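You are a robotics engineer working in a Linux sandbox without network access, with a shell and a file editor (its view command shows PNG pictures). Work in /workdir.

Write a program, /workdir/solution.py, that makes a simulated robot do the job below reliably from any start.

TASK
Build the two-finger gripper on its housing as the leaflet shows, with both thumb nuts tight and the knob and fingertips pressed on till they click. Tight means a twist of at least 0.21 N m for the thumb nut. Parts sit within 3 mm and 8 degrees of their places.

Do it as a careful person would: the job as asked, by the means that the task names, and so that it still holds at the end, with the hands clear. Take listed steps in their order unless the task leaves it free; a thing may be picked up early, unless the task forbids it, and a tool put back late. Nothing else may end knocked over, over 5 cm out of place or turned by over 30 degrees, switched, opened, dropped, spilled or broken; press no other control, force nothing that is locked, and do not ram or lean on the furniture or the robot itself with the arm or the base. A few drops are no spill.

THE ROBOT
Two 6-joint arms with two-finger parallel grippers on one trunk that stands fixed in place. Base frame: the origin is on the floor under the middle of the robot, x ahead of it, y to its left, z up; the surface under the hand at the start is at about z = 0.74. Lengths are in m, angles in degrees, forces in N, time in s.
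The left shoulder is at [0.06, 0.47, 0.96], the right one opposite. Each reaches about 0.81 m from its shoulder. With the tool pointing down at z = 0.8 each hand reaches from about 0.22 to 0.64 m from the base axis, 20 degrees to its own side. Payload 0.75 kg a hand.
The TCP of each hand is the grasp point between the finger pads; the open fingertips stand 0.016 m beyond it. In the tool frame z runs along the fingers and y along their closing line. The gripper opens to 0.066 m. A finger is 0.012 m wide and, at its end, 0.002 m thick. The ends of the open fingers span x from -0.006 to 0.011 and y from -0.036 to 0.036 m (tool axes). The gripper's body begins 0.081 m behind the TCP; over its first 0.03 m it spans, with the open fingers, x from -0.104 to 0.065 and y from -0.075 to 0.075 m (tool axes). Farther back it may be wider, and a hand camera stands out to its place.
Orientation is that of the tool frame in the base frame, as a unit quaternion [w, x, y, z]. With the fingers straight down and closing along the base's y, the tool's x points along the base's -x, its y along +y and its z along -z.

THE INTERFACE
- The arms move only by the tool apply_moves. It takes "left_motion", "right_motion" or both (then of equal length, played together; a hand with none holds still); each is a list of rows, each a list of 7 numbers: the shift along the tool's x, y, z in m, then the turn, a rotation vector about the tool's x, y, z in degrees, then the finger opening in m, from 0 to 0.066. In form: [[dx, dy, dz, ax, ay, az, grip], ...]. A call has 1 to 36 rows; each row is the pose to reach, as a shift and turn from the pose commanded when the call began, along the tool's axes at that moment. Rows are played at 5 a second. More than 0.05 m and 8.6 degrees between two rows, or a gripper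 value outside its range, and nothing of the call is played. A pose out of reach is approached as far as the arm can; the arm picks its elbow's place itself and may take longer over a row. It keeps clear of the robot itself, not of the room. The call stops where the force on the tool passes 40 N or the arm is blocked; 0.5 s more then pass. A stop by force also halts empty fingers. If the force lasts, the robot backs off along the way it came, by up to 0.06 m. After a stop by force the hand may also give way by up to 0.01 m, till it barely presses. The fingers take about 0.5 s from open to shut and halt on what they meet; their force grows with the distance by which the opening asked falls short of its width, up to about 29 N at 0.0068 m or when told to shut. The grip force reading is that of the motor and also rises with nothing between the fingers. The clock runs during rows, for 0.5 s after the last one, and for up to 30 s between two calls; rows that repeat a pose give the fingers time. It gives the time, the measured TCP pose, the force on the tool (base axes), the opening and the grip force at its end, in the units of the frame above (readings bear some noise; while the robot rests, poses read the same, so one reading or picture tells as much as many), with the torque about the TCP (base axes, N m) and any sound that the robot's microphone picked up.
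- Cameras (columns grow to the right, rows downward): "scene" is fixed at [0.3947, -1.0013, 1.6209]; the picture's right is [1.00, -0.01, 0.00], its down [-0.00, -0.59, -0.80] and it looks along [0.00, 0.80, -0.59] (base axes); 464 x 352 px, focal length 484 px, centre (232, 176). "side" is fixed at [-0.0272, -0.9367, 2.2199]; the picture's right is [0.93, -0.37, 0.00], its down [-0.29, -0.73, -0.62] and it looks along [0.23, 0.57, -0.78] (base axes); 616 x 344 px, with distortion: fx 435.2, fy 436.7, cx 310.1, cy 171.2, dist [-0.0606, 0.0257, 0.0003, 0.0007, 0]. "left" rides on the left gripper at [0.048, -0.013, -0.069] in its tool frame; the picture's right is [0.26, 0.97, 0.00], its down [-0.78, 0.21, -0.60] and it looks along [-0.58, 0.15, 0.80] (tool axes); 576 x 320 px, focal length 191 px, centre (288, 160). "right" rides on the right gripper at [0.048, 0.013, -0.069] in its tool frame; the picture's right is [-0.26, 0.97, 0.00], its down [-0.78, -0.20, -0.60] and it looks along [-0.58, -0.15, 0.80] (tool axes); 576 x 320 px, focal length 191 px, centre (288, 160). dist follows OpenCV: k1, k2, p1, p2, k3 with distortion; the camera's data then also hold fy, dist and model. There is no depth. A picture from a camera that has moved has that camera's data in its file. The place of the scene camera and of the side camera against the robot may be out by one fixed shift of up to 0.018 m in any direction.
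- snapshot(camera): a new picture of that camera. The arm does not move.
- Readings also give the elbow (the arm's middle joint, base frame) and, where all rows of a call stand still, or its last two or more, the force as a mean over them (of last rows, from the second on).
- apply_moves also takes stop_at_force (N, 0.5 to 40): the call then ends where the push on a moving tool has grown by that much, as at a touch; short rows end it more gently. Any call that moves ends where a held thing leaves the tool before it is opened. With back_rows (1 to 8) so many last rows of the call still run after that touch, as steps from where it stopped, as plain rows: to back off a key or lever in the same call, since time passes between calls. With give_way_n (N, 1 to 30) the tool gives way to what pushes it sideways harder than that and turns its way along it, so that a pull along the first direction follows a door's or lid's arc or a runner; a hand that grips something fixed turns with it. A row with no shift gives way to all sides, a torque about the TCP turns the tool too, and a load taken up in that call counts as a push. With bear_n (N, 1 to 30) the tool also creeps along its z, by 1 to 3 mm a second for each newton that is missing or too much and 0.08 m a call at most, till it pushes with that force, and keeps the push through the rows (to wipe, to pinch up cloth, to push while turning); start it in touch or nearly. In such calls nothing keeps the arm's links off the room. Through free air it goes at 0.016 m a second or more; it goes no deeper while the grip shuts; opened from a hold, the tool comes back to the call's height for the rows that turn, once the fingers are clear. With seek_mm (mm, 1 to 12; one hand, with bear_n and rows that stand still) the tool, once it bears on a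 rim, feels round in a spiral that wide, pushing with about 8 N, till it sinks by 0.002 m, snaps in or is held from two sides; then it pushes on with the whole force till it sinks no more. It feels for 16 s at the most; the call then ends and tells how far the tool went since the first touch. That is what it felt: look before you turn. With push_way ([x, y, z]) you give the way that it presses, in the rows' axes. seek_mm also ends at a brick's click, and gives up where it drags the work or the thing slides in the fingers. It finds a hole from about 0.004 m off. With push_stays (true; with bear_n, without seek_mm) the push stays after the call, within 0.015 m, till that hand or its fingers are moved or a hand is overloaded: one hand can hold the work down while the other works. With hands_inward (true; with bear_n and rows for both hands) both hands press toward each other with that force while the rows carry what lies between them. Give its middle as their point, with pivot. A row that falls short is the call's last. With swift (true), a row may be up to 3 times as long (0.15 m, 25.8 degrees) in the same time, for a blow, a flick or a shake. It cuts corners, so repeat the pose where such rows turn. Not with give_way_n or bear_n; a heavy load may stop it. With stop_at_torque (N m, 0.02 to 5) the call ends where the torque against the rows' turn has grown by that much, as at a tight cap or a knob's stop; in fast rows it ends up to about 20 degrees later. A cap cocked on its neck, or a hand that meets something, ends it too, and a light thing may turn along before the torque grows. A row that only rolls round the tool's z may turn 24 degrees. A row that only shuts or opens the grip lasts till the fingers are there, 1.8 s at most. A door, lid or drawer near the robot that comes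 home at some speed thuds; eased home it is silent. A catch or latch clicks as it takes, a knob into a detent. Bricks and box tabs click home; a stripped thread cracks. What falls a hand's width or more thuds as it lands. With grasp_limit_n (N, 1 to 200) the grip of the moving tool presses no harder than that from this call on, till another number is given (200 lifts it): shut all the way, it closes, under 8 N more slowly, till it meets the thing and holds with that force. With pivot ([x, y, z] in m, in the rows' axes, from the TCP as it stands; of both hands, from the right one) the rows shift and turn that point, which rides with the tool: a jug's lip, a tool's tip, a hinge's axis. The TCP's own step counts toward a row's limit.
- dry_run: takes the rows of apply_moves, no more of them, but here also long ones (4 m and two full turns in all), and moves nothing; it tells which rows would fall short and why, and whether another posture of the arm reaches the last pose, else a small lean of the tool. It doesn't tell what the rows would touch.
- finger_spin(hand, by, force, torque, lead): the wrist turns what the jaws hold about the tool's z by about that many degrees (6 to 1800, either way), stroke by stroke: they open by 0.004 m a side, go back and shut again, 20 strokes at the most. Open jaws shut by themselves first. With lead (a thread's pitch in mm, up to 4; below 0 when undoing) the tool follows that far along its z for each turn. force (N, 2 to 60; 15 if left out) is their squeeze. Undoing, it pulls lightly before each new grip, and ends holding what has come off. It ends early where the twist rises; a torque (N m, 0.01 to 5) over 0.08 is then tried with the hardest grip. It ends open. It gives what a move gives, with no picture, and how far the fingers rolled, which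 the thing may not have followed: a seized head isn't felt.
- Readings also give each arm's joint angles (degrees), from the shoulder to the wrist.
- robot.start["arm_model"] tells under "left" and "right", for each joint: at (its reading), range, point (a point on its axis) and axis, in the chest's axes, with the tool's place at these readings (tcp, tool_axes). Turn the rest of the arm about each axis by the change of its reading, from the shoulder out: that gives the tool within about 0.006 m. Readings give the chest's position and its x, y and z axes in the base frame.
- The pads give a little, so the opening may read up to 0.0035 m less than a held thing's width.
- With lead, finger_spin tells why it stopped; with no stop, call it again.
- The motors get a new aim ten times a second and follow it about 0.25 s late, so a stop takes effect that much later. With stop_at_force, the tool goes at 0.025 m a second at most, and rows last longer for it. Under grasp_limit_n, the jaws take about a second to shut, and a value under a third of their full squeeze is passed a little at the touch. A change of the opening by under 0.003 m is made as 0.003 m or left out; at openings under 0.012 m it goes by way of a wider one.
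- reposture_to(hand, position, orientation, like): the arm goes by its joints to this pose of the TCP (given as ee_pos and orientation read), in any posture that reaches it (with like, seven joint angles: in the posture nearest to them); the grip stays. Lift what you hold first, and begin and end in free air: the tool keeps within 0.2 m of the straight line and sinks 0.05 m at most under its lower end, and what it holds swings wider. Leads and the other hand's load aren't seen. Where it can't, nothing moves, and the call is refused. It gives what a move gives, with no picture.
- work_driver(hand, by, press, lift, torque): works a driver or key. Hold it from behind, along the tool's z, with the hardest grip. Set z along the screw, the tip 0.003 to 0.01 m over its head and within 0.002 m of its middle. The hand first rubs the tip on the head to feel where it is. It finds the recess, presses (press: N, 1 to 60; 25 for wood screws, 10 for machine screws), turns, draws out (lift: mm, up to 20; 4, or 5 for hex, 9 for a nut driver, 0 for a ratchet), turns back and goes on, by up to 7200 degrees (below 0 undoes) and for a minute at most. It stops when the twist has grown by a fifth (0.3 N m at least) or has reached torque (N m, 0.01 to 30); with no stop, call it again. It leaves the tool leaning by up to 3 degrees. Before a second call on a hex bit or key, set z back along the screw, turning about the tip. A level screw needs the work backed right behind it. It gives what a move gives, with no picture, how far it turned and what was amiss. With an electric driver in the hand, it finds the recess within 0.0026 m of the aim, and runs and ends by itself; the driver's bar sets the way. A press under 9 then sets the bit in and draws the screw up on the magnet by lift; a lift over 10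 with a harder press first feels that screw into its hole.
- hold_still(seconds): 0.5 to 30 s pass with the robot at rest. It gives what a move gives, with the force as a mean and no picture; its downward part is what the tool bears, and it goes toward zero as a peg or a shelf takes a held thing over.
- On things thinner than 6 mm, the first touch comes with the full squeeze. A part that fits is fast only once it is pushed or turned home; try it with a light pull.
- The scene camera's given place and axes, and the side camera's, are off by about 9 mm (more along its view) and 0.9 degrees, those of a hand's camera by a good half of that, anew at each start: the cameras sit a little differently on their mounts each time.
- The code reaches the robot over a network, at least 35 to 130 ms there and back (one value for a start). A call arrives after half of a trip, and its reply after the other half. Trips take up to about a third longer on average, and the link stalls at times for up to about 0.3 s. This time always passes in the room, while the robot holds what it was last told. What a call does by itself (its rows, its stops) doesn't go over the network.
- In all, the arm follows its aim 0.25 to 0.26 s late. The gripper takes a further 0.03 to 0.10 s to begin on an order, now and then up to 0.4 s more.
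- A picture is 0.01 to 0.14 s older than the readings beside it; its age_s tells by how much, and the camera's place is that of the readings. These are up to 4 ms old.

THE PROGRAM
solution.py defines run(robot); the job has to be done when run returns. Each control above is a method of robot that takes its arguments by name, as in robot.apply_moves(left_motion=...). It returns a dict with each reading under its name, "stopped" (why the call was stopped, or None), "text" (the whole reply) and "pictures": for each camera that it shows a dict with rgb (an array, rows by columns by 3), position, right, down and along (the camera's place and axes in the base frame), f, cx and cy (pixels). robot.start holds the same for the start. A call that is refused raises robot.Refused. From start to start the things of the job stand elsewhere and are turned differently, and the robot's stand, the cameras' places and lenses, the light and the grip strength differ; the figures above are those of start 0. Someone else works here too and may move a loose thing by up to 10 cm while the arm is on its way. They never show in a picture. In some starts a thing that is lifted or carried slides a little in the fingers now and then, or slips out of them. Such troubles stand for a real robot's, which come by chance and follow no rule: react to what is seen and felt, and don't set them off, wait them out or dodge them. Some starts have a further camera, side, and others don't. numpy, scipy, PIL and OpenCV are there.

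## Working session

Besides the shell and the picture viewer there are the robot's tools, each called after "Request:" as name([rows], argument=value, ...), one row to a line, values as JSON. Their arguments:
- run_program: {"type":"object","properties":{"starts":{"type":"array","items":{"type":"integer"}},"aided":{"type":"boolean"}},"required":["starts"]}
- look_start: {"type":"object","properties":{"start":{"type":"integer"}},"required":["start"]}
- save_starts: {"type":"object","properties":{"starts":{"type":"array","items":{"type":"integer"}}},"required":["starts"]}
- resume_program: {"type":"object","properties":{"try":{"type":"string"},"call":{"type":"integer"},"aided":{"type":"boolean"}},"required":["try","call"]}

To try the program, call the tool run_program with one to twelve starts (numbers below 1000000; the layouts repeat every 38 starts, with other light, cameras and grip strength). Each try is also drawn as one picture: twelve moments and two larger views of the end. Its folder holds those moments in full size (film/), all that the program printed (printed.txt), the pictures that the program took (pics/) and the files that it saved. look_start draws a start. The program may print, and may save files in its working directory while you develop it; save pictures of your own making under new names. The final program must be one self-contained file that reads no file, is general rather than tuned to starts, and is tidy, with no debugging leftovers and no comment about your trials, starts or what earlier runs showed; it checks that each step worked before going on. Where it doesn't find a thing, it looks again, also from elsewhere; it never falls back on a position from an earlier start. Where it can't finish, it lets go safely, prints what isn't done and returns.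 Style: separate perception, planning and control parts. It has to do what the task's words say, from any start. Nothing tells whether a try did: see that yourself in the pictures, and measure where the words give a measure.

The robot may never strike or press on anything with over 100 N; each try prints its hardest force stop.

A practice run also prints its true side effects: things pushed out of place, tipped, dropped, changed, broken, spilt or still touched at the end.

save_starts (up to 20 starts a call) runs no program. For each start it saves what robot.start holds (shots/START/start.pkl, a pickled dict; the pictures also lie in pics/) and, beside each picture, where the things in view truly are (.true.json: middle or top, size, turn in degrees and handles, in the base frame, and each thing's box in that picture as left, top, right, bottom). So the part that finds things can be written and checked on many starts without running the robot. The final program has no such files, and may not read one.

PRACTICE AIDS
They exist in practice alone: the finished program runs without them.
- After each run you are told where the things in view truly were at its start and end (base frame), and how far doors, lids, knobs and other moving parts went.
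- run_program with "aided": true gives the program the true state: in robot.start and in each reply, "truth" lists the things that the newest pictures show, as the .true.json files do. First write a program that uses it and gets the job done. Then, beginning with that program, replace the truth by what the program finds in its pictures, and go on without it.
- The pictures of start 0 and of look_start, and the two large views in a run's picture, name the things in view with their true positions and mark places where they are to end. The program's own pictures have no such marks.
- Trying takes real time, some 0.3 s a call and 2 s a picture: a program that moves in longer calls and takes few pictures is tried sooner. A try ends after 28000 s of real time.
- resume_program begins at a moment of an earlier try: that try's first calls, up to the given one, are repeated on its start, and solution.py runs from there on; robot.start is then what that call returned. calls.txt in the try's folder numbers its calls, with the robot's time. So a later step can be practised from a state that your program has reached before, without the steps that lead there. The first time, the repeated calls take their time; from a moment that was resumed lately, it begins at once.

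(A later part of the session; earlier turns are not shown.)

```bash
cd /workdir && cat src/g_planning.py src/g_planning2.py src/g_planning3.py
```

```text
# ======================================================================================
# Planning: room for the hand
# ======================================================================================

REACH = 0.601
BODY_MARGIN = 7 * MM


def hand_points(opening):
    """Points on the hand in the tool's frame, and the margin that each needs."""
    jaw = JAW_POINTS + [0, opening / 2, 0]
    points = np.vstack([jaw, jaw * [1, -1, 1], BODY_POINTS])
    return points, np.r_[np.tile(np.clip(-0.06 * jaw[:, 2], 0, 1), 2), np.full(len(BODY_POINTS), BODY_MARGIN)]


class Obstacles:
    """The table and the solids that stand on it, for telling how near the hand comes to them."""

    def __init__(self, bodies):
        self.bodies, self.solids = bodies, []
        for shape, T in bodies:
            for solid in shape.solids:
                if solid.radius > 7.5 * MM:
                    corners, normals = carry(T, solid.corners), solid.normals @ T[:3, :3].T
                    self.solids.append((corners.min(0), corners.max(0), normals, solid.offsets + normals @ T[:3, 3]))

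    def level_distance(self, places):
        """How far places on the table lie from the box round the nearest body."""
        distance = np.full(len(places), np.inf)
        for shape, T in self.bodies:
            box = cv2.boxPoints(cv2.minAreaRect(carry(T, shape.corners)[:, :2].astype(np.float32)))
            sides = unit(box[[1, 3]] - box[0])
            beyond = np.abs((places - box.mean(0)) @ sides.T) - np.linalg.norm(box[[1, 3]] - box[0], axis=1) / 2
            distance = np.minimum(distance, np.linalg.norm(np.maximum(beyond, 0), axis=1))
        return distance

    def clearance(self, poses, points, margins=0.0, enough=0.02):
        """The least gap, up to enough, that points on the tool leave in any of the tool's poses."""
        poses = np.reshape(poses, (-1, 4, 4))
        X = (points @ poses[:, :3, :3].transpose(0, 2, 1) + poses[:, None, :3, 3]).reshape(-1, 3)
        margins = np.tile(margins * np.ones(len(points)), len(poses))
        gap, slack = min(enough, (X[:, 2] - margins).min() - TABLE), enough + margins.max()
        order = np.argsort(X[:, 2])
        X, margins = X[order], margins[order]
        low, high = X.min(0), X.max(0)
        for first, last, normals, offsets in self.solids:
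            if (first - slack > high).any() or (last + slack < low).any():
                continue
            below = X[:np.searchsorted(X[:, 2], last[2] + slack)]
            near = np.flatnonzero(((below > first - slack) & (below < last + slack)).all(1))
            if len(near):
                gap = min(gap, ((X[near] @ normals.T - offsets).max(1) - margins[near]).min())
        return gap


def reachable(side, T, spare=0.0):
    q = backward(side, T)
    return (wrist_distance(side, T) < REACH - spare) & ((q > JOINT_LOW) & (q < JOINT_HIGH)).all(-1)


def drawn_in(side, T, height, pull):
    """T lifted to at least that height and drawn toward the shoulder by pull, or more where reach demands it."""
    T = raised(T, max(height - T[2, 3], 0))
    wrist = T[:3, 3] - HAND_LENGTH * T[:3, 2] - SHOULDERS[side]
    out = np.hypot(*wrist[:2])
    wanted = max(min(out - pull, np.sqrt(max((REACH - 0.008) ** 2 - wrist[2] ** 2, 0))), min(out, 0.22))
    return frame(np.r_[wrist[:2] * (wanted / out - 1), 0]) @ T


def joint_steps(side, start, end, fast):
    """Postures evenly between two, each step short enough for one row."""
    poses = forward(side, np.linspace(start, end, 13))
    shift = np.linalg.norm(np.diff(poses[:, :3, 3], axis=0), axis=1).max() * 12
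    angle = np.degrees(np.arccos(np.clip(((poses[1:, :3, :3] * poses[:-1, :3, :3]).sum((1, 2)) - 1) / 2, -1, 1))).max() * 12
    count = int(max(shift / 0.04, angle / (18 if fast else 7))) + 1
    return list(np.linspace(start, end, count + 1)[1:])


def plan_route(side, start, goal, obstacles, points, margins):
    """Postures from one tool pose to another, over whatever stands between. None if there is no way."""
    ends = backward(side, np.array([start, goal]))
    need = min(12 * MM, obstacles.clearance([start, goal], points, margins) - 2 * MM)
    for height, pull in ((0, 0), (0.87, 0), (0.91, 0), (0.95, 0), (0.95, 0.06), (1.0, 0.06), (1.0, 0.14), (1.06, 0.2)):
        stops = [ends[0]] + [backward(side, drawn_in(side, T, height, pull)) for T in (start, goal) if height] + [ends[1]]
        legs = [joint_steps(side, a, b, False) if np.abs(a - b).max() > 0.2 else [] for a, b in zip(stops, stops[1:])]
        across = legs[len(legs) // 2][1:-1]
        if not any(legs):
            return [ends[1]]
        if obstacles.clearance(forward(side, sum(legs, [])), points, margins) >= need and (
                not across or obstacles.clearance(forward(side, across), points, margins) >= 18 * MM):
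            return [q for a, b in zip(stops, stops[1:]) if np.abs(a - b).max() > 0.2 for q in joint_steps(side, a, b, True)]
    return None


# ======================================================================================
# Planning: how to hold a part
# ======================================================================================

LEANS = (0, 8, -8, 15, -15, 22, -22, 29, -29, 36, -36, 43, -43)
HOVER = 30 * MM


class Hold:
    """A tool pose in a part's frame, the fingers closing across one of its grips."""

    def __init__(self, grip, heading, lean, depth):
        self.grip, self.lean, self.width = grip, lean, grip.width * MM
        R = leaning(heading, lean)
        drop = (JAW_TIP * MM - PAD[2]) * np.cos(np.radians(lean)) + 4.8 * MM * abs(np.sin(np.radians(lean)))
        self.local = frame(np.array([grip.x, grip.y, grip.top - depth]) * MM + drop * UP - R @ PAD, R)
        self.cost = grip.cost + (lean / 12) ** 2 + max(-lean, 0) / 10 + 0.4 * (grip.depths[0] - depth)

    def opening(self, gap):
        return min(self.width + 2 * gap, FULL_OPENING)


def holds_of(kind):
    return [Hold(grip, heading, lean, depth) for grip in kind.grips for depth in grip.depths for lean in LEANS
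            for heading in (grip.headings if kind.period > 180 else grip.headings[:1])]


def alike(kind, T):
    """The poses that can't be told from T."""
    step = kind.period or 15
    return np.array([T @ about_z(a) for a in np.arange(0, 359, step)])


def posture_cost(side, tools, rise):
    """How awkward tool poses are, with room to rise above them; infinite where they can't be reached."""
    cost = np.zeros(len(tools))
    for T in (tools, raised(tools, rise)):
        q = backward(side, T)
        limit = np.minimum(q - JOINT_LOW, JOINT_HIGH - q)[:, [0, 1, 3, 4, 5]].min(1)
        spare = REACH - wrist_distance(side, T)
        now = 6 * np.clip(1 - spare / 0.05, 0, 1) ** 3 + 3 * np.clip(1 - limit / 20, 0, 1) ** 2 + (q[:, 3] / 60) ** 2 + (q[:, 5] / 150) ** 2
        cost = np.maximum(cost, np.where((spare > 0) & (limit > 3) & (q[:, 2] < JOINT_HIGH[2] - 5), now, np.inf))
    return cost


def best_stance(side, hold, poses, obstacles, gap, rise, bound=np.inf):
    """Of a part's alike poses, the one at which a hold is best taken or let go, and its cost."""
    tools = poses @ hold.local
    costs = posture_cost(side, tools, rise)
    points, margins = hand_points(hold.opening(gap))
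    best = bound, None
    for k in np.argsort(costs):
        if costs[k] >= best[0]:
            break
        room = obstacles.clearance([raised(tools[k], h) for h in (0, 0.012, 0.03)], points, margins, 5 * MM)
        cost = costs[k] + 0.25 * (5 - room / MM) ** 2
        if room > 0.7 * MM and cost < best[0]:
            best = cost, poses[k]
    return best if best[1] is not None else (np.inf, None)


class Transfer:
    """One arm taking a part with one hold from one pose to another."""

    def __init__(self, cost, side, hold, start, goal):
        self.cost, self.side, self.hold, self.start, self.goal = cost, side, hold, start, goal


def plan_transfer(kind, starts, goals, rise, obstacles, failed=()):
    """The best single transfer from any of the starts to any of the goals, or None. It shuns the likes of those that failed."""
    best, bound = None, np.inf
    for hold in sorted(holds_of(kind), key=lambda h: h.cost):
        for side in SHOULDERS:
            cost = hold.cost + 2 * sum((old.side, old.hold.lean) == (side, hold.lean) for old in failed)
            if posture_cost(side, goals @ hold.local, rise).min() + cost >= bound:
                continue
            take, start = best_stance(side, hold, starts, obstacles, 6 * MM, HOVER, bound - cost)
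            if start is not None:
                put, goal = best_stance(side, hold, goals, obstacles, 2.5 * MM, rise, bound - cost - take)
                if goal is not None:
                    bound = cost + take + put
                    best = Transfer(bound, side, hold, start, goal)
    return best


def free_spots(kind, obstacles, table):
    """Places on the table where a part can stand and be turned any way, and the room round each."""
    reach = np.linalg.norm(kind.shape.corners[:, :2], axis=1).max()
    grid = level_grid(max(0.24, table[0] + reach + 0.02 if table else 0.3), 0.56, -0.42, 0.42, 0.02).reshape(-1, 3) + TABLE * UP
    room = obstacles.level_distance(grid[:, :2]) - reach
    return grid[room > 12 * MM], room[room > 12 * MM]


def plan_set_down(side, hold, spots, obstacles):
    """A roomy place, and a way round, for standing a held part on the table. None if there is none."""
    places, room = spots
    poses = np.array([about_z(yaw, place) for place in places for yaw in range(0, 360, 30)]).reshape(-1, 4, 4)
    costs = posture_cost(side, poses @ hold.local, HOVER) + np.repeat(
        6 * np.clip(1 - room / 0.07, 0, 1) ** 2 + 4 * np.linalg.norm(places[:, :2] - [0.4, 0], axis=1), 12)
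    for k in np.argsort(costs)[:300:3]:
        if best_stance(side, hold, raised(poses[k:k + 1], 8 * MM), obstacles, 6 * MM, HOVER)[1] is not None:
            return poses[k]
    return None


def plan_removal(kind, starts, spots, obstacles):
    """A transfer of a part to a roomy place, or None."""
    takes = [(cost + hold.cost, side, hold, start) for hold in holds_of(kind) for side in SHOULDERS
             for cost, start in [best_stance(side, hold, starts, obstacles, 6 * MM, HOVER)] if start is not None]
    for cost, side, hold, start in sorted(takes, key=lambda t: t[0])[:6]:
        goal = plan_set_down(side, hold, spots, obstacles)
        if goal is not None:
            return Transfer(cost, side, hold, start, goal)
    return None


def plan_press(top, obstacles):
    """The arm, its tool pose and the point of its shut fingers for pressing straight down on a point. None if there is none."""
    options = []
    for lean in LEANS:
        point = np.array([3.7 + 4.8 * np.sign(lean), 0, JAW_TIP]) * MM
        tools = np.array([frame(top - R @ point, R) for R in (leaning(heading, lean) for heading in range(0, 360, 15))])
        for side in SHOULDERS:
            options += [(cost + (lean / 10) ** 2, side, T, point) for cost, T in zip(posture_cost(side, tools, HOVER), tools)]
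    for cost, side, T, point in sorted(options, key=lambda o: o[0]):
        if np.isfinite(cost) and obstacles.clearance(T, *hand_points(0)) > 3 * MM:
            return side, T, point
    return None


def plan_staging(kind, starts, spots, goals, rise, obstacles):
    """Two transfers by way of a spot on the table: their cost and both of them, or None."""
    places, room = spots
    holds = holds_of(kind)
    step = kind.period or 360
    yaws = np.array([about_z(a) for a in np.arange(0, 359, 15)])

    def best_holds(poses, gap, height):
        found = []
        for side in SHOULDERS:
            options, bound = [], np.inf
            for hold in sorted(holds, key=lambda h: h.cost):
                cost, pose = best_stance(side, hold, poses, obstacles, gap, height, bound - hold.cost)
                if pose is not None:
                    options.append((cost + 2 * hold.cost, side, hold, pose))
                    bound = min(bound, cost + hold.cost + 4)
            found += sorted(options, key=lambda o: o[0])[:4]
        return found

    def spot_costs(side, hold):
        poses = np.tile(yaws, (len(places), 1, 1, 1))
        poses[..., :3, 3] = places[:, None]
        costs = posture_cost(side, (poses @ hold.local).reshape(-1, 4, 4), HOVER).reshape(len(places), -1)
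        turns = max(int(round(step / 15)), 1) if kind.period > 90 else 1
        return np.tile(costs.reshape(len(places), -1, turns).min(1), len(yaws) // turns)

    takes, puts = best_holds(starts, 6 * MM, HOVER), best_holds(goals, 2.5 * MM, rise)
    crowding = 4 * np.clip(1 - room / 0.05, 0, 1)[:, None] ** 2
    tables = {id(o): spot_costs(o[1], o[2]) for o in takes + puts}
    options = []
    for take in takes:
        for put in puts:
            total = take[0] + put[0] + tables[id(take)] + tables[id(put)] + crowding
            for place in np.argsort(total.min(1))[:40:4]:
                options.append((total[place].min(), take, put, frame(places[place]) @ yaws[total[place].argmin()]))
    for cost, take, put, pose in sorted([o for o in options if np.isfinite(o[0])], key=lambda o: o[0])[:60]:
        (_, down), (_, up) = (best_stance(o[1], o[2], alike(kind, pose), obstacles, 6 * MM, HOVER) for o in (take, put))
        if down is not None and up is not None:
            return cost, Transfer(take[0], take[1], take[2], take[3], down), Transfer(put[0], put[1], put[2], up, put[3])
    return None


# ======================================================================================
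# Planning: where to look from, and how to turn a nut
# ======================================================================================

# The left hand's x, y, heading and lean for a sweep of the table; the right hand's are mirrored.
SWEEP = ((0.26, 0.44, -90, -20), (0.26, 0.35, -90, -20), (0.32, 0.36, -60, -20), (0.42, 0.36, 0, -20), (0.5, 0.36, 0, -20),
         (0.5, 0.28, -30, -20), (0.54, 0.28, -60, -10), (0.54, 0.2, -60, 0), (0.5, 0.12, 0, 10), (0.42, 0.1, -40, -5),
         (0.34, 0.06, 10, -20), (0.3, 0.01, 0, -20), (0.3, 0.14, -30, -20))


def sweep_poses(side, height, swing):
    way = 1 if side == "left" else -1
    poses = [frame([x, way * y, height], leaning(way * (heading + swing), lean)) for x, y, heading, lean in SWEEP]
    return [T for T in poses if reachable(side, T)]


def viewpoints(point, distance, count, obstacles, outlines):
    """Of the arms with these outlines, the one that looks at a point best, and tool poses that face it from different sides."""
    looks = [(heading, lean) for heading in range(-180, 180, 30) for lean in (-15, 0, 15, 30, 42)]
    poses = np.array([frame(point - distance * R[:, 2], R) for R in (leaning(*look) for look in looks)])
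    headings, leans = np.array(looks, float).T
    best = np.inf, None, []
    for side, outline in outlines.items():
        costs, chosen, total = posture_cost(side, poses, 0.01) + (leans / 20) ** 2, [], 0.0
        while len(chosen) < count and np.isfinite(costs.min()):
            k = costs.argmin()
            if obstacles.clearance(poses[k], *outline) > 12 * MM:
                chosen, total = chosen + [k], total + costs[k]
                costs += 12 * np.exp(-(wrap(headings - headings[k]) / 40) ** 2)
            costs[k] = np.inf
        total += 30 * (count - len(chosen))
        if total < best[0]:
            best = total, side, sorted(poses[chosen], key=lambda T: backward(side, T)[5])
    return best[1:]


class Strokes:
    """The headings through which one hand, leaning by so much, can carry a nut round clockwise."""

    GAP = 7 * MM

    def __init__(self, side, lean, headings):
        self.side, self.lean, self.headings = side, lean, headings
        self.hold = Hold(NUT.grips[0], 0, lean, 11)

    def tool(self, nut, heading, firm=False):
        """An upright hand has the nut on its roll axis, unless the grip is to be firm."""
        return nut @ about_z(heading) @ self.hold.local @ frame([0 if self.lean else PAD[0] - (3 if firm else 0.5) * MM, 0, 0])

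    def heading(self, nut, tool):
        return yaw_of((inverse(nut) @ tool)[:3, :3] @ leaning(0, self.lean).T)


def plan_strokes(nut, obstacles):
    """The strokes that screw a nut down soonest, or None."""
    best = -np.inf, None
    for lean in (0, 8, 15, 22, 29, 36, 43):
        for side in SHOULDERS:
            strokes = Strokes(side, lean, np.arange(360, -361, -8.0))
            tools = np.array([strokes.tool(nut, heading) for heading in strokes.headings])
            q, outline = backward(side, tools), hand_points(strokes.hold.opening(Strokes.GAP))
            free = (reachable(side, tools, 11 * MM) & reachable(side, raised(tools, 25 * MM))
                    & (np.abs(q[:, 3]) < 70) & (np.abs(q[:, 5]) < 160))
            for k in np.flatnonzero(free):
                free[k] = obstacles.clearance([tools[k], raised(tools[k], -6 * MM)], *outline, 5 * MM) > 1.5 * MM
            ends = np.flatnonzero(np.diff(np.r_[0, free, 0]))
            for first, last in zip(ends[::2], ends[1::2]):
                spare = max(last - first - (12 if lean else 37), 0)
                run = slice(first + spare // 2, last - (spare + 1) // 2)
                tight = np.clip(1 - (REACH - wrist_distance(side, tools[run]).max()) / 0.04, 0, 1)
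                score = 8 * (last - first - spare) - 0.6 * lean - 15 * tight + 30 * (lean == 0)
                if last - first > 3 and score > best[0]:
                    best = score, Strokes(side, lean, strokes.headings[run])
    return best[1]
```

```bash
cd /workdir && cat src/h_control.py src/i_cell.py
```

```text
# ======================================================================================
# Control: one arm
# ======================================================================================

class Slack:
    """How far an arm's joints rest from their aims: a sag, a friction band round it and a tremor (degrees)."""

    TREMOR, TREMOR_TRAVEL = spread(0.55, 0.14), 4 * MM
    DOUBT = np.array([0.03, 0.15, 0.12, 0.05, 0.08, 0.05])

    def __init__(self, side):
        self.side = side
        self.x = np.zeros(18)
        self.P = np.diag(np.r_[self.DOUBT, 0.6 * self.DOUBT, np.full(6, 0.2)] ** 2)

    def band(self, q):
        out = np.hypot(*(forward(self.side, q)[:2, 3] - SHOULDERS[self.side][:2]))
        return (np.array([0, 0.1 + 2.7 * out, 0.22, 0, 0.18, 0]) + self.x[:6],
                np.maximum(np.array([0.16, 0.5 + 1.35 * out, 0.42, 0.15, 0.18, 0.17]) + self.x[6:12], 0.05))

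    def tremor(self, q):
        J = jacobian(self.side, q, forward(self.side, q)[:3, 3])
        M = np.degrees(np.linalg.solve(J.T @ J + 1e-5 * np.eye(6), J.T * self.TREMOR))
        return M @ M.T

    def lasting(self, aims):
        """The share of the present tremor that outlasts a move through these aims."""
        travel = np.linalg.norm(np.diff(forward(self.side, aims)[:, :3, 3], axis=0), axis=1).sum()
        return max(1 - travel / self.TREMOR_TRAVEL, 0.0)

    def loosen(self, share):
        self.P[range(6), range(6)] += (share * self.DOUBT) ** 2

    def move(self, aims):
        keep = self.lasting(aims)
        F = np.r_[np.ones(12), np.full(6, keep)]
        self.x, self.P = F * self.x, self.P * np.outer(F, F)
        self.P[12:, 12:] += (1 - keep ** 2) * self.tremor(aims[-1])
        self.loosen(np.sqrt(min(0.01 + np.abs(aims[-1] - aims[0])[:3].sum() / 80, 0.5)))

    def learn(self, q, aim, ways):
        """Takes in where the joints came to rest; ways tells how each turned last, 0 for not at all."""
        sag, half = self.band(q)
        off = q - aim - sag - self.x[12:]
        ways = np.where(ways != 0, ways, -np.sign(off) * (np.abs(off) > half))
        used = np.flatnonzero(ways)
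        A = np.hstack([np.eye(6), -np.diag(ways), np.eye(6)])[used]
        gain = self.P @ A.T @ np.linalg.inv(A @ self.P @ A.T + 0.05 ** 2 * np.eye(len(used)))
        self.x = self.x + gain @ (off + ways * half)[used]
        self.P = self.P - gain @ A @ self.P


class Arm:
    """Moves one arm by its joints, allowing for their slack and for the calibration that the scene keeps."""

    def __init__(self, robot, side):
        self.robot, self.side, self.slack = robot, side, Slack(side)
        self.signs = np.array([1, 1, 1, 1, 1, 1]) if side == "right" else np.array([-1, 1, 1, -1, 1, -1])
        self.offsets, self.flex, self.clicks = np.zeros(6), np.zeros(6), 0
        self.read(robot.start)
        self.mount = inverse(self.read_pose) @ picture_pose(robot.start["pictures"][side])
        self.aim, self.anchored, self.grip = self.q.copy(), False, min(self.opening, FULL_OPENING)

    def read(self, reply):
        def value(name):
            return np.array(reply[f"{self.side}_{name}"], float)

        w, x, y, z = value("orientation")
        self.read_pose = frame(value("ee_pos"), Rotation.from_quat([x, y, z, w]).as_matrix())
        q, tcp = value("joint angles")[[0, 1, 3, 4, 5, 6]] * self.signs, self.read_pose[:3, 3]
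        J = jacobian(self.side, q, tcp)[:3] * np.radians(1)
        self.q = q + J.T @ np.linalg.solve(J @ J.T + np.eye(3) * (1.5 * MM) ** 2, tcp - forward(self.side, q)[:3, 3])
        self.force, self.moment = value("contact_force"), value("moment")
        self.opening, self.reply = float(value("opening")), reply
        self.clicks += any("heard" in line and ("snap" in line or "click" in line) for line in reply.get("text", "").splitlines())

    def corrected(self, q, read_pose):
        return forward(self.side, q + self.offsets) @ inverse(forward(self.side, q)) @ read_pose

    def pose(self):
        return self.corrected(self.q, self.read_pose)

    def joints_for(self, T):
        return backward(self.side, T) - self.offsets

    def error(self, goal, point):
        """The twist that takes the tool to goal, about a point given in the tool's frame."""
        pose = self.pose()
        return twist_between(pose, goal, carry(pose, point))

    def look(self):
        return View(self.robot.snapshot(camera=self.side)["pictures"][self.side], self)

    def anchor(self):
        """Makes the commanded pose a known one, so that rows can be reckoned from it. For free air only."""
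        T = forward(self.side, self.q - self.slack.band(self.q)[0])
        x, y, z, w = Rotation.from_matrix(T[:3, :3]).as_quat().tolist()
        try:
            self.read(self.robot.reposture_to(hand=self.side, position=T[:3, 3].tolist(), orientation=[w, x, y, z]))
        except self.robot.Refused:
            return
        self.aim, self.anchored = backward(self.side, T), True

    def play(self, aims, grip=None, **options):
        """Sends joint aims as rows. False where the robot stopped or fell short."""
        self.grip = self.grip if grip is None else float(np.clip(grip, 0, FULL_OPENING))
        for first in range(0, len(aims), 36):
            part = np.array(aims[first:first + 36])
            steps = inverse(forward(self.side, self.aim)) @ forward(self.side, part)
            rows = [[*T[:3, 3].tolist(), *np.degrees(turn_of(T)).tolist(), self.grip] for T in steps]
            reply = self.robot.apply_moves(**{self.side + "_motion": rows}, **options)
            self.read(reply)
            self.slack.move(np.vstack([self.aim, part]))
            self.aim = part[-1]
            if reply["stopped"] or "commanded pose is now" in reply["text"] or "out of reach" in reply["text"]:
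                self._lose_aim()
                return False
        return True

    def _lose_aim(self):
        self.aim, self.anchored = self.q.copy(), False
        self.slack.loosen(1.5)

    def _rows_to(self, start, end, swift):
        a, b = forward(self.side, np.array([start, end]))
        size = max(np.linalg.norm(b[:3, 3] - a[:3, 3]) / 0.047, np.degrees(np.linalg.norm(turn_of(inverse(a) @ b))) / 8.2)
        count = int(size / (3 if swift else 1)) + 1
        return [start + (end - start) * (k + 1) / count for k in range(count)]

    def follow(self, path, grip=None, rest=0, free=True, **options):
        """Goes through joint postures, each aim leading by the slack of the way that its joint turns."""
        tremor = np.sqrt(np.diag(self.slack.tremor(path[-1])))
        aims, aim, last, run = [], self.aim, self.q.copy(), np.zeros(6)
        for q in path:
            sag, half = self.slack.band(q)
            step = q - last
            lead = np.clip(step / (0.6 * tremor), -1, 1)
            lead[1] = np.sign(step[1]) if abs(step[1]) > 0.04 else np.clip((aim - q + sag)[1] / half[1], -1, 1)
            aim = q - sag + lead * half
            aim = aim - self.slack.x[12:] * self.slack.lasting(np.array([self.aim, aim]))
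            aim[2] = max(aim[2], JOINT_LOW[2] + 4)
            aims += self._rows_to(aims[-1] if aims else self.aim, aim, options.get("swift"))
            run = np.where(run * step > 0, run + step, np.where(np.abs(lead) == 1, step, 0))
            last = np.where(np.abs(lead) == 1, q, last)
        before = self.q
        done = self.play(aims + [aim] * rest, grip, **options)
        if done and free:
            gone = self.q - before if len(path) == 1 else run / 10
            self.slack.learn(self.q, self.aim, np.where((np.abs(lead) == 1) & (gone * lead > 0.07), lead, 0))
        return done

    def line(self, goal, step):
        """Postures along the straight line to a pose."""
        start = self.pose()
        twist = twist_between(start, goal, start[:3, 3])
        count = int(max(np.linalg.norm(twist[:3]) / step, np.degrees(np.linalg.norm(twist[3:])) / (step * 400))) + 1
        drift = self.q - self.joints_for(start)
        return [self.joints_for(twisted(start, twist * (k + 1) / count, start[:3, 3])) + drift for k in range(count)]

    def glide(self, goal, step=8 * MM, **options):
        return self.follow(self.line(goal, step), **options)

    def step(self, goal, **options):
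        return self.follow(self.line(goal, 1.0), **options)

    def trim(self, goal, point, allowed):
        """The posture that puts a point of the tool within allowed of goal, sparing the joints with most slack."""
        J = jacobian(self.side, self.q + self.offsets, carry(self.pose(), point)) * np.radians(1) / allowed[:, None]
        error = self.error(goal, point) / allowed
        for still in ([1, 2], [1], []):
            used = [k for k in range(6) if k not in still]
            change = np.zeros(6)
            change[used] = np.linalg.solve(J[:, used].T @ J[:, used] + 0.5 * np.eye(len(used)), J[:, used].T @ error)
            if np.abs(J @ change - error).max() < 0.7:
                break
        return self.q + change

    def settle(self, goal, allowed, point=PAD, tries=6):
        """Trims the tool in free air until it is within allowed of goal."""
        for _ in range(tries):
            if (np.abs(self.error(goal, point)) < allowed).all():
                return True
            self.follow([self.trim(goal, point, allowed)])
        return bool((np.abs(self.error(goal, point)) < allowed).all())

    def set_grip(self, opening, force=200, rows=2):
        done = self.play([self.aim] * rows, opening, grasp_limit_n=force)
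        self.slack.loosen(1)
        return done

    def seek(self, force, width):
        """Pushes straight down with that force and feels for the opening within width (mm)."""
        way = -self.pose()[2, :3]
        self.play([self.aim] * 2, bear_n=force, seek_mm=width, push_way=way.tolist())
        self._lose_aim()

    def roll(self, degrees, pace, **options):
        """Turns the last joint alone, by up to pace degrees a row."""
        count = int(np.ceil(abs(degrees) / pace - 1e-6))
        return self.play([self.aim + np.eye(6)[5] * degrees * (k + 1) / count for k in range(count)], **options)


# ======================================================================================
# Control: both arms among the things
# ======================================================================================

class Setback(Exception):
    """A step did not go as planned."""


class Cell:
    """The robot's arms and what is known of the things before it."""

    def __init__(self, robot):
        self.arms = {side: Arm(robot, side) for side in SHOULDERS}
        self.scene = scene = Scene(list(self.arms.values()))
        self.parked, self.doubted, self.surveyed = set(), set(), False
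        self.housing = scene.add(HOUSING)
        for kind in INVENTORY:
            thing = scene.add(kind)
            for peg in PEGS if kind is HOLDER else ():
                scene.put(scene.add(WASHER), thing, peg, spread([0.5, 0.5, 0.2], [0.3, 0.3, 0.01]))

    def held(self, arm):
        return next((t for t in self.scene.things if t.parent is arm and not t.lost), None)

    def obstacles(self, but=()):
        bodies = self.scene.fixtures + self.scene.standing(but)
        if not self.surveyed:
            bodies.append((UNSEEN, frame(TABLE * UP)))
        elif self.housing.lost:
            top = self.scene.with_load(self.housing).high[2] / MM
            bodies.append((Shape(block("slate", 380, 300, 0, top), spacing=200), self.housing.pose()))
        return Obstacles(bodies)

    def outline(self, arm):
        points, margins = hand_points(max(arm.grip, arm.opening))
        part = self.held(arm)
        if part:
            load = carry(part.local, part.shape.points[::7])
            points, margins = np.vstack([points, load]), np.r_[margins, np.zeros(len(load))]
        return points, margins

    def check_hold(self, arm):
        part = self.held(arm)
        if part and arm.opening < min(np.ptp(part.shape.corners, axis=0).min(), min(g.width for g in part.kind.grips) * MM) / 2 + 0.5 * MM:
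            self.scene.put(part, None, part.pose(), spread(1, 1))
            part.lost = True
            raise Setback(f"the {part.kind.name} slipped out of the fingers")

    def rise(self, arm, height):
        """Lifts the hand straight up, or as near to that as it can reach."""
        arm.glide(drawn_in(arm.side, raised(arm.pose(), height), 0, 0), free=False)
        if not arm.anchored:
            arm.anchor()
        self.check_hold(arm)

    def travel(self, arm, goal, opening=None):
        if not arm.anchored:
            arm.anchor()
        if opening is not None:
            arm.grip = opening
        route = plan_route(arm.side, arm.pose(), goal, self.obstacles(), *self.outline(arm))
        if route is None:
            raise Setback("the hand has no free way")
        self.parked.discard(arm)
        arrived = arm.follow([q - arm.offsets for q in route], swift=True, rest=2)
        note('travel stopped', sound(arm.reply), arm.force, arm.opening) if not arrived else 0 #D
        self.check_hold(arm)
        if not arrived:
            raise Setback("the hand was stopped on its way")

    def park(self, arm):
        if arm not in self.parked:
            self.travel(arm, frame([0.30, SHOULDERS[arm.side][1], 1.03], leaning(0, 10)))
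            self.parked.add(arm)

    def use(self, side):
        """The arm of that side, once the other is out of its way."""
        for arm in self.arms.values():
            if arm.side != side:
                self.park(arm)
        return self.arms[side]

    def see(self, arm, thing=None):
        """Takes a picture in, with an eye to the held part and to one more thing. Returns how well each thing fitted it."""
        self.check_hold(arm)
        scene, view, part = self.scene, arm.look(), self.held(arm)
        T0 = view.T.copy() #D
        scene.follow(arm, view.q)
        if part:
            scene.track(view, part)
        if thing:
            scene.catch(view, thing)
        fits = scene.observe(view)
        for seen, fit in fits.items():
            if isinstance(seen, Thing) and seen.parent is None and fit.seen > 15:
                (self.doubted.add if fit.quality < seen.least - 0.2 else self.doubted.discard)(seen)
        record(self, view, fits, T0) #D
        return fits

    def confirm(self, arm, thing):
        """Looks at a thing and makes sure that it, and what stands near it, is where it was."""
        fits = self.see(arm, thing if thing.parent is None else thing.parent)
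        fit = fits.get(thing, Fit())
        if fit.seen > 5 and fit.quality < thing.least:
            self.doubted.add(thing)
            raise Setback(f"the {thing.kind.name} is not where it was")
        if not self.held(arm) and any(np.linalg.norm(t.middle() - thing.middle()) < 0.12 for t in self.doubted):
            raise Setback(f"something beside the {thing.kind.name} is not where it was")
        return fits

    def sweep(self, height=0.9, swing=0):
        """Pictures of the whole table."""
        views = []
        for side in sorted(self.arms, key=lambda s: self.arms[s] in self.parked):
            arm = self.use(side)
            for pose in sweep_poses(side, height, swing) if not self.held(arm) else ():
                if self.obstacles().clearance(pose, *hand_points(FULL_OPENING)) > 12 * MM:
                    self.travel(arm, pose, FULL_OPENING)
                    views.append(arm.look())
                    record(self, views[-1]) #D
        return views

    def views_of(self, point, distance, count):
        """Pictures of a point from several sides, by a hand that holds nothing."""
        outlines = {side: hand_points(FULL_OPENING) for side, arm in self.arms.items() if not self.held(arm)}
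        side, poses = viewpoints(point, distance, count, self.obstacles(), outlines)
        views = []
        for pose in poses:
            self.travel(self.use(side), pose, FULL_OPENING)
            views.append(self.arms[side].look())
            record(self, views[-1]) #D
        return views

    def survey(self):
        """Finds the housing and everything else for the first time."""
        survey = Survey(self.scene)
        for height, swing in ((0.9, 0), (0.93, 25), (0.89, -25)):
            survey.add(self.sweep(height, swing))
            if self.housing.lost:
                survey.lay_out(self.housing)
            self.surveyed = not self.housing.lost
            if self.surveyed and self.identify(survey, WHOLE_TABLE):
                break
        if not self.surveyed:
            raise Setback("the housing was not found")

    def identify(self, survey, region):
        """Enters the lost things that a survey shows in a region, after a closer look where it leaves doubt."""
        unsure = []
        for thing in [t for t in self.scene.things if t.lost]:
            found = survey.candidates(thing, region)
            note('  find', thing.kind.name, *['%.0f e%.2f c%.2f %s' % (f.score, f.edges, f.colour, f.middle[:2] * 1e3) for f in found[:2]]) if not found or not found[0].certain or region is not WHOLE_TABLE else 0 #D
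            if found and found[0].certain:
                survey.enter(thing, found[0])
            else:
                unsure.append(thing)
        for thing in unsure:
            seen = []
            for _ in range(4):
                found = survey.candidates(thing, region)
                fresh = [s for s in found if s.score > 0 and all(np.linalg.norm(s.middle - p) > 0.03 for p in seen)]
                note('  again', thing.kind.name, *['%.0f e%.2f c%.2f %s' % (f.score, f.edges, f.colour, f.middle[:2] * 1e3) for f in found[:2]]) #D
                if found and (found[0].certain or found[0].likely and found[0] not in fresh):
                    survey.enter(thing, found[0])
                if not thing.lost or not fresh or len(seen) == 3:
                    break
                seen.append(fresh[0].middle)
                survey.add(self.views_of(np.r_[seen[-1][:2], TABLE + 0.01], 0.12, 3))
        return not any(t.lost for t in self.scene.things)

    def find_lost(self):
        """Looks for what is lost or in doubt: round its last place, then on the whole table."""
        was = {thing: thing.middle() for thing in self.doubted}
        for thing in self.doubted:
            thing.lost = True
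        self.doubted, survey = set(), Survey(self.scene)
        for thing in self.scene.things:
            if thing.lost and thing.pose()[2, 3] > 0:
                x, y, _ = thing.middle()
                survey.add(self.views_of(np.array([x, y, TABLE]), 0.21 if thing is self.housing else 0.155, 4))
                self.identify(survey, (max(x - 0.15, 0.18), x + 0.15, y - 0.15, y + 0.15))
        if any(t.lost for t in self.scene.things):
            survey.add(self.sweep(0.93))
            self.identify(survey, WHOLE_TABLE)
        for thing, middle in was.items():
            note('REFOUND', thing.kind.name, thing.lost, (thing.middle() - middle) * 1e3) #D
            if not thing.lost and np.linalg.norm(thing.middle() - middle) < 4 * MM:
                thing.least = max(thing.least - 0.12, 0.15)
```

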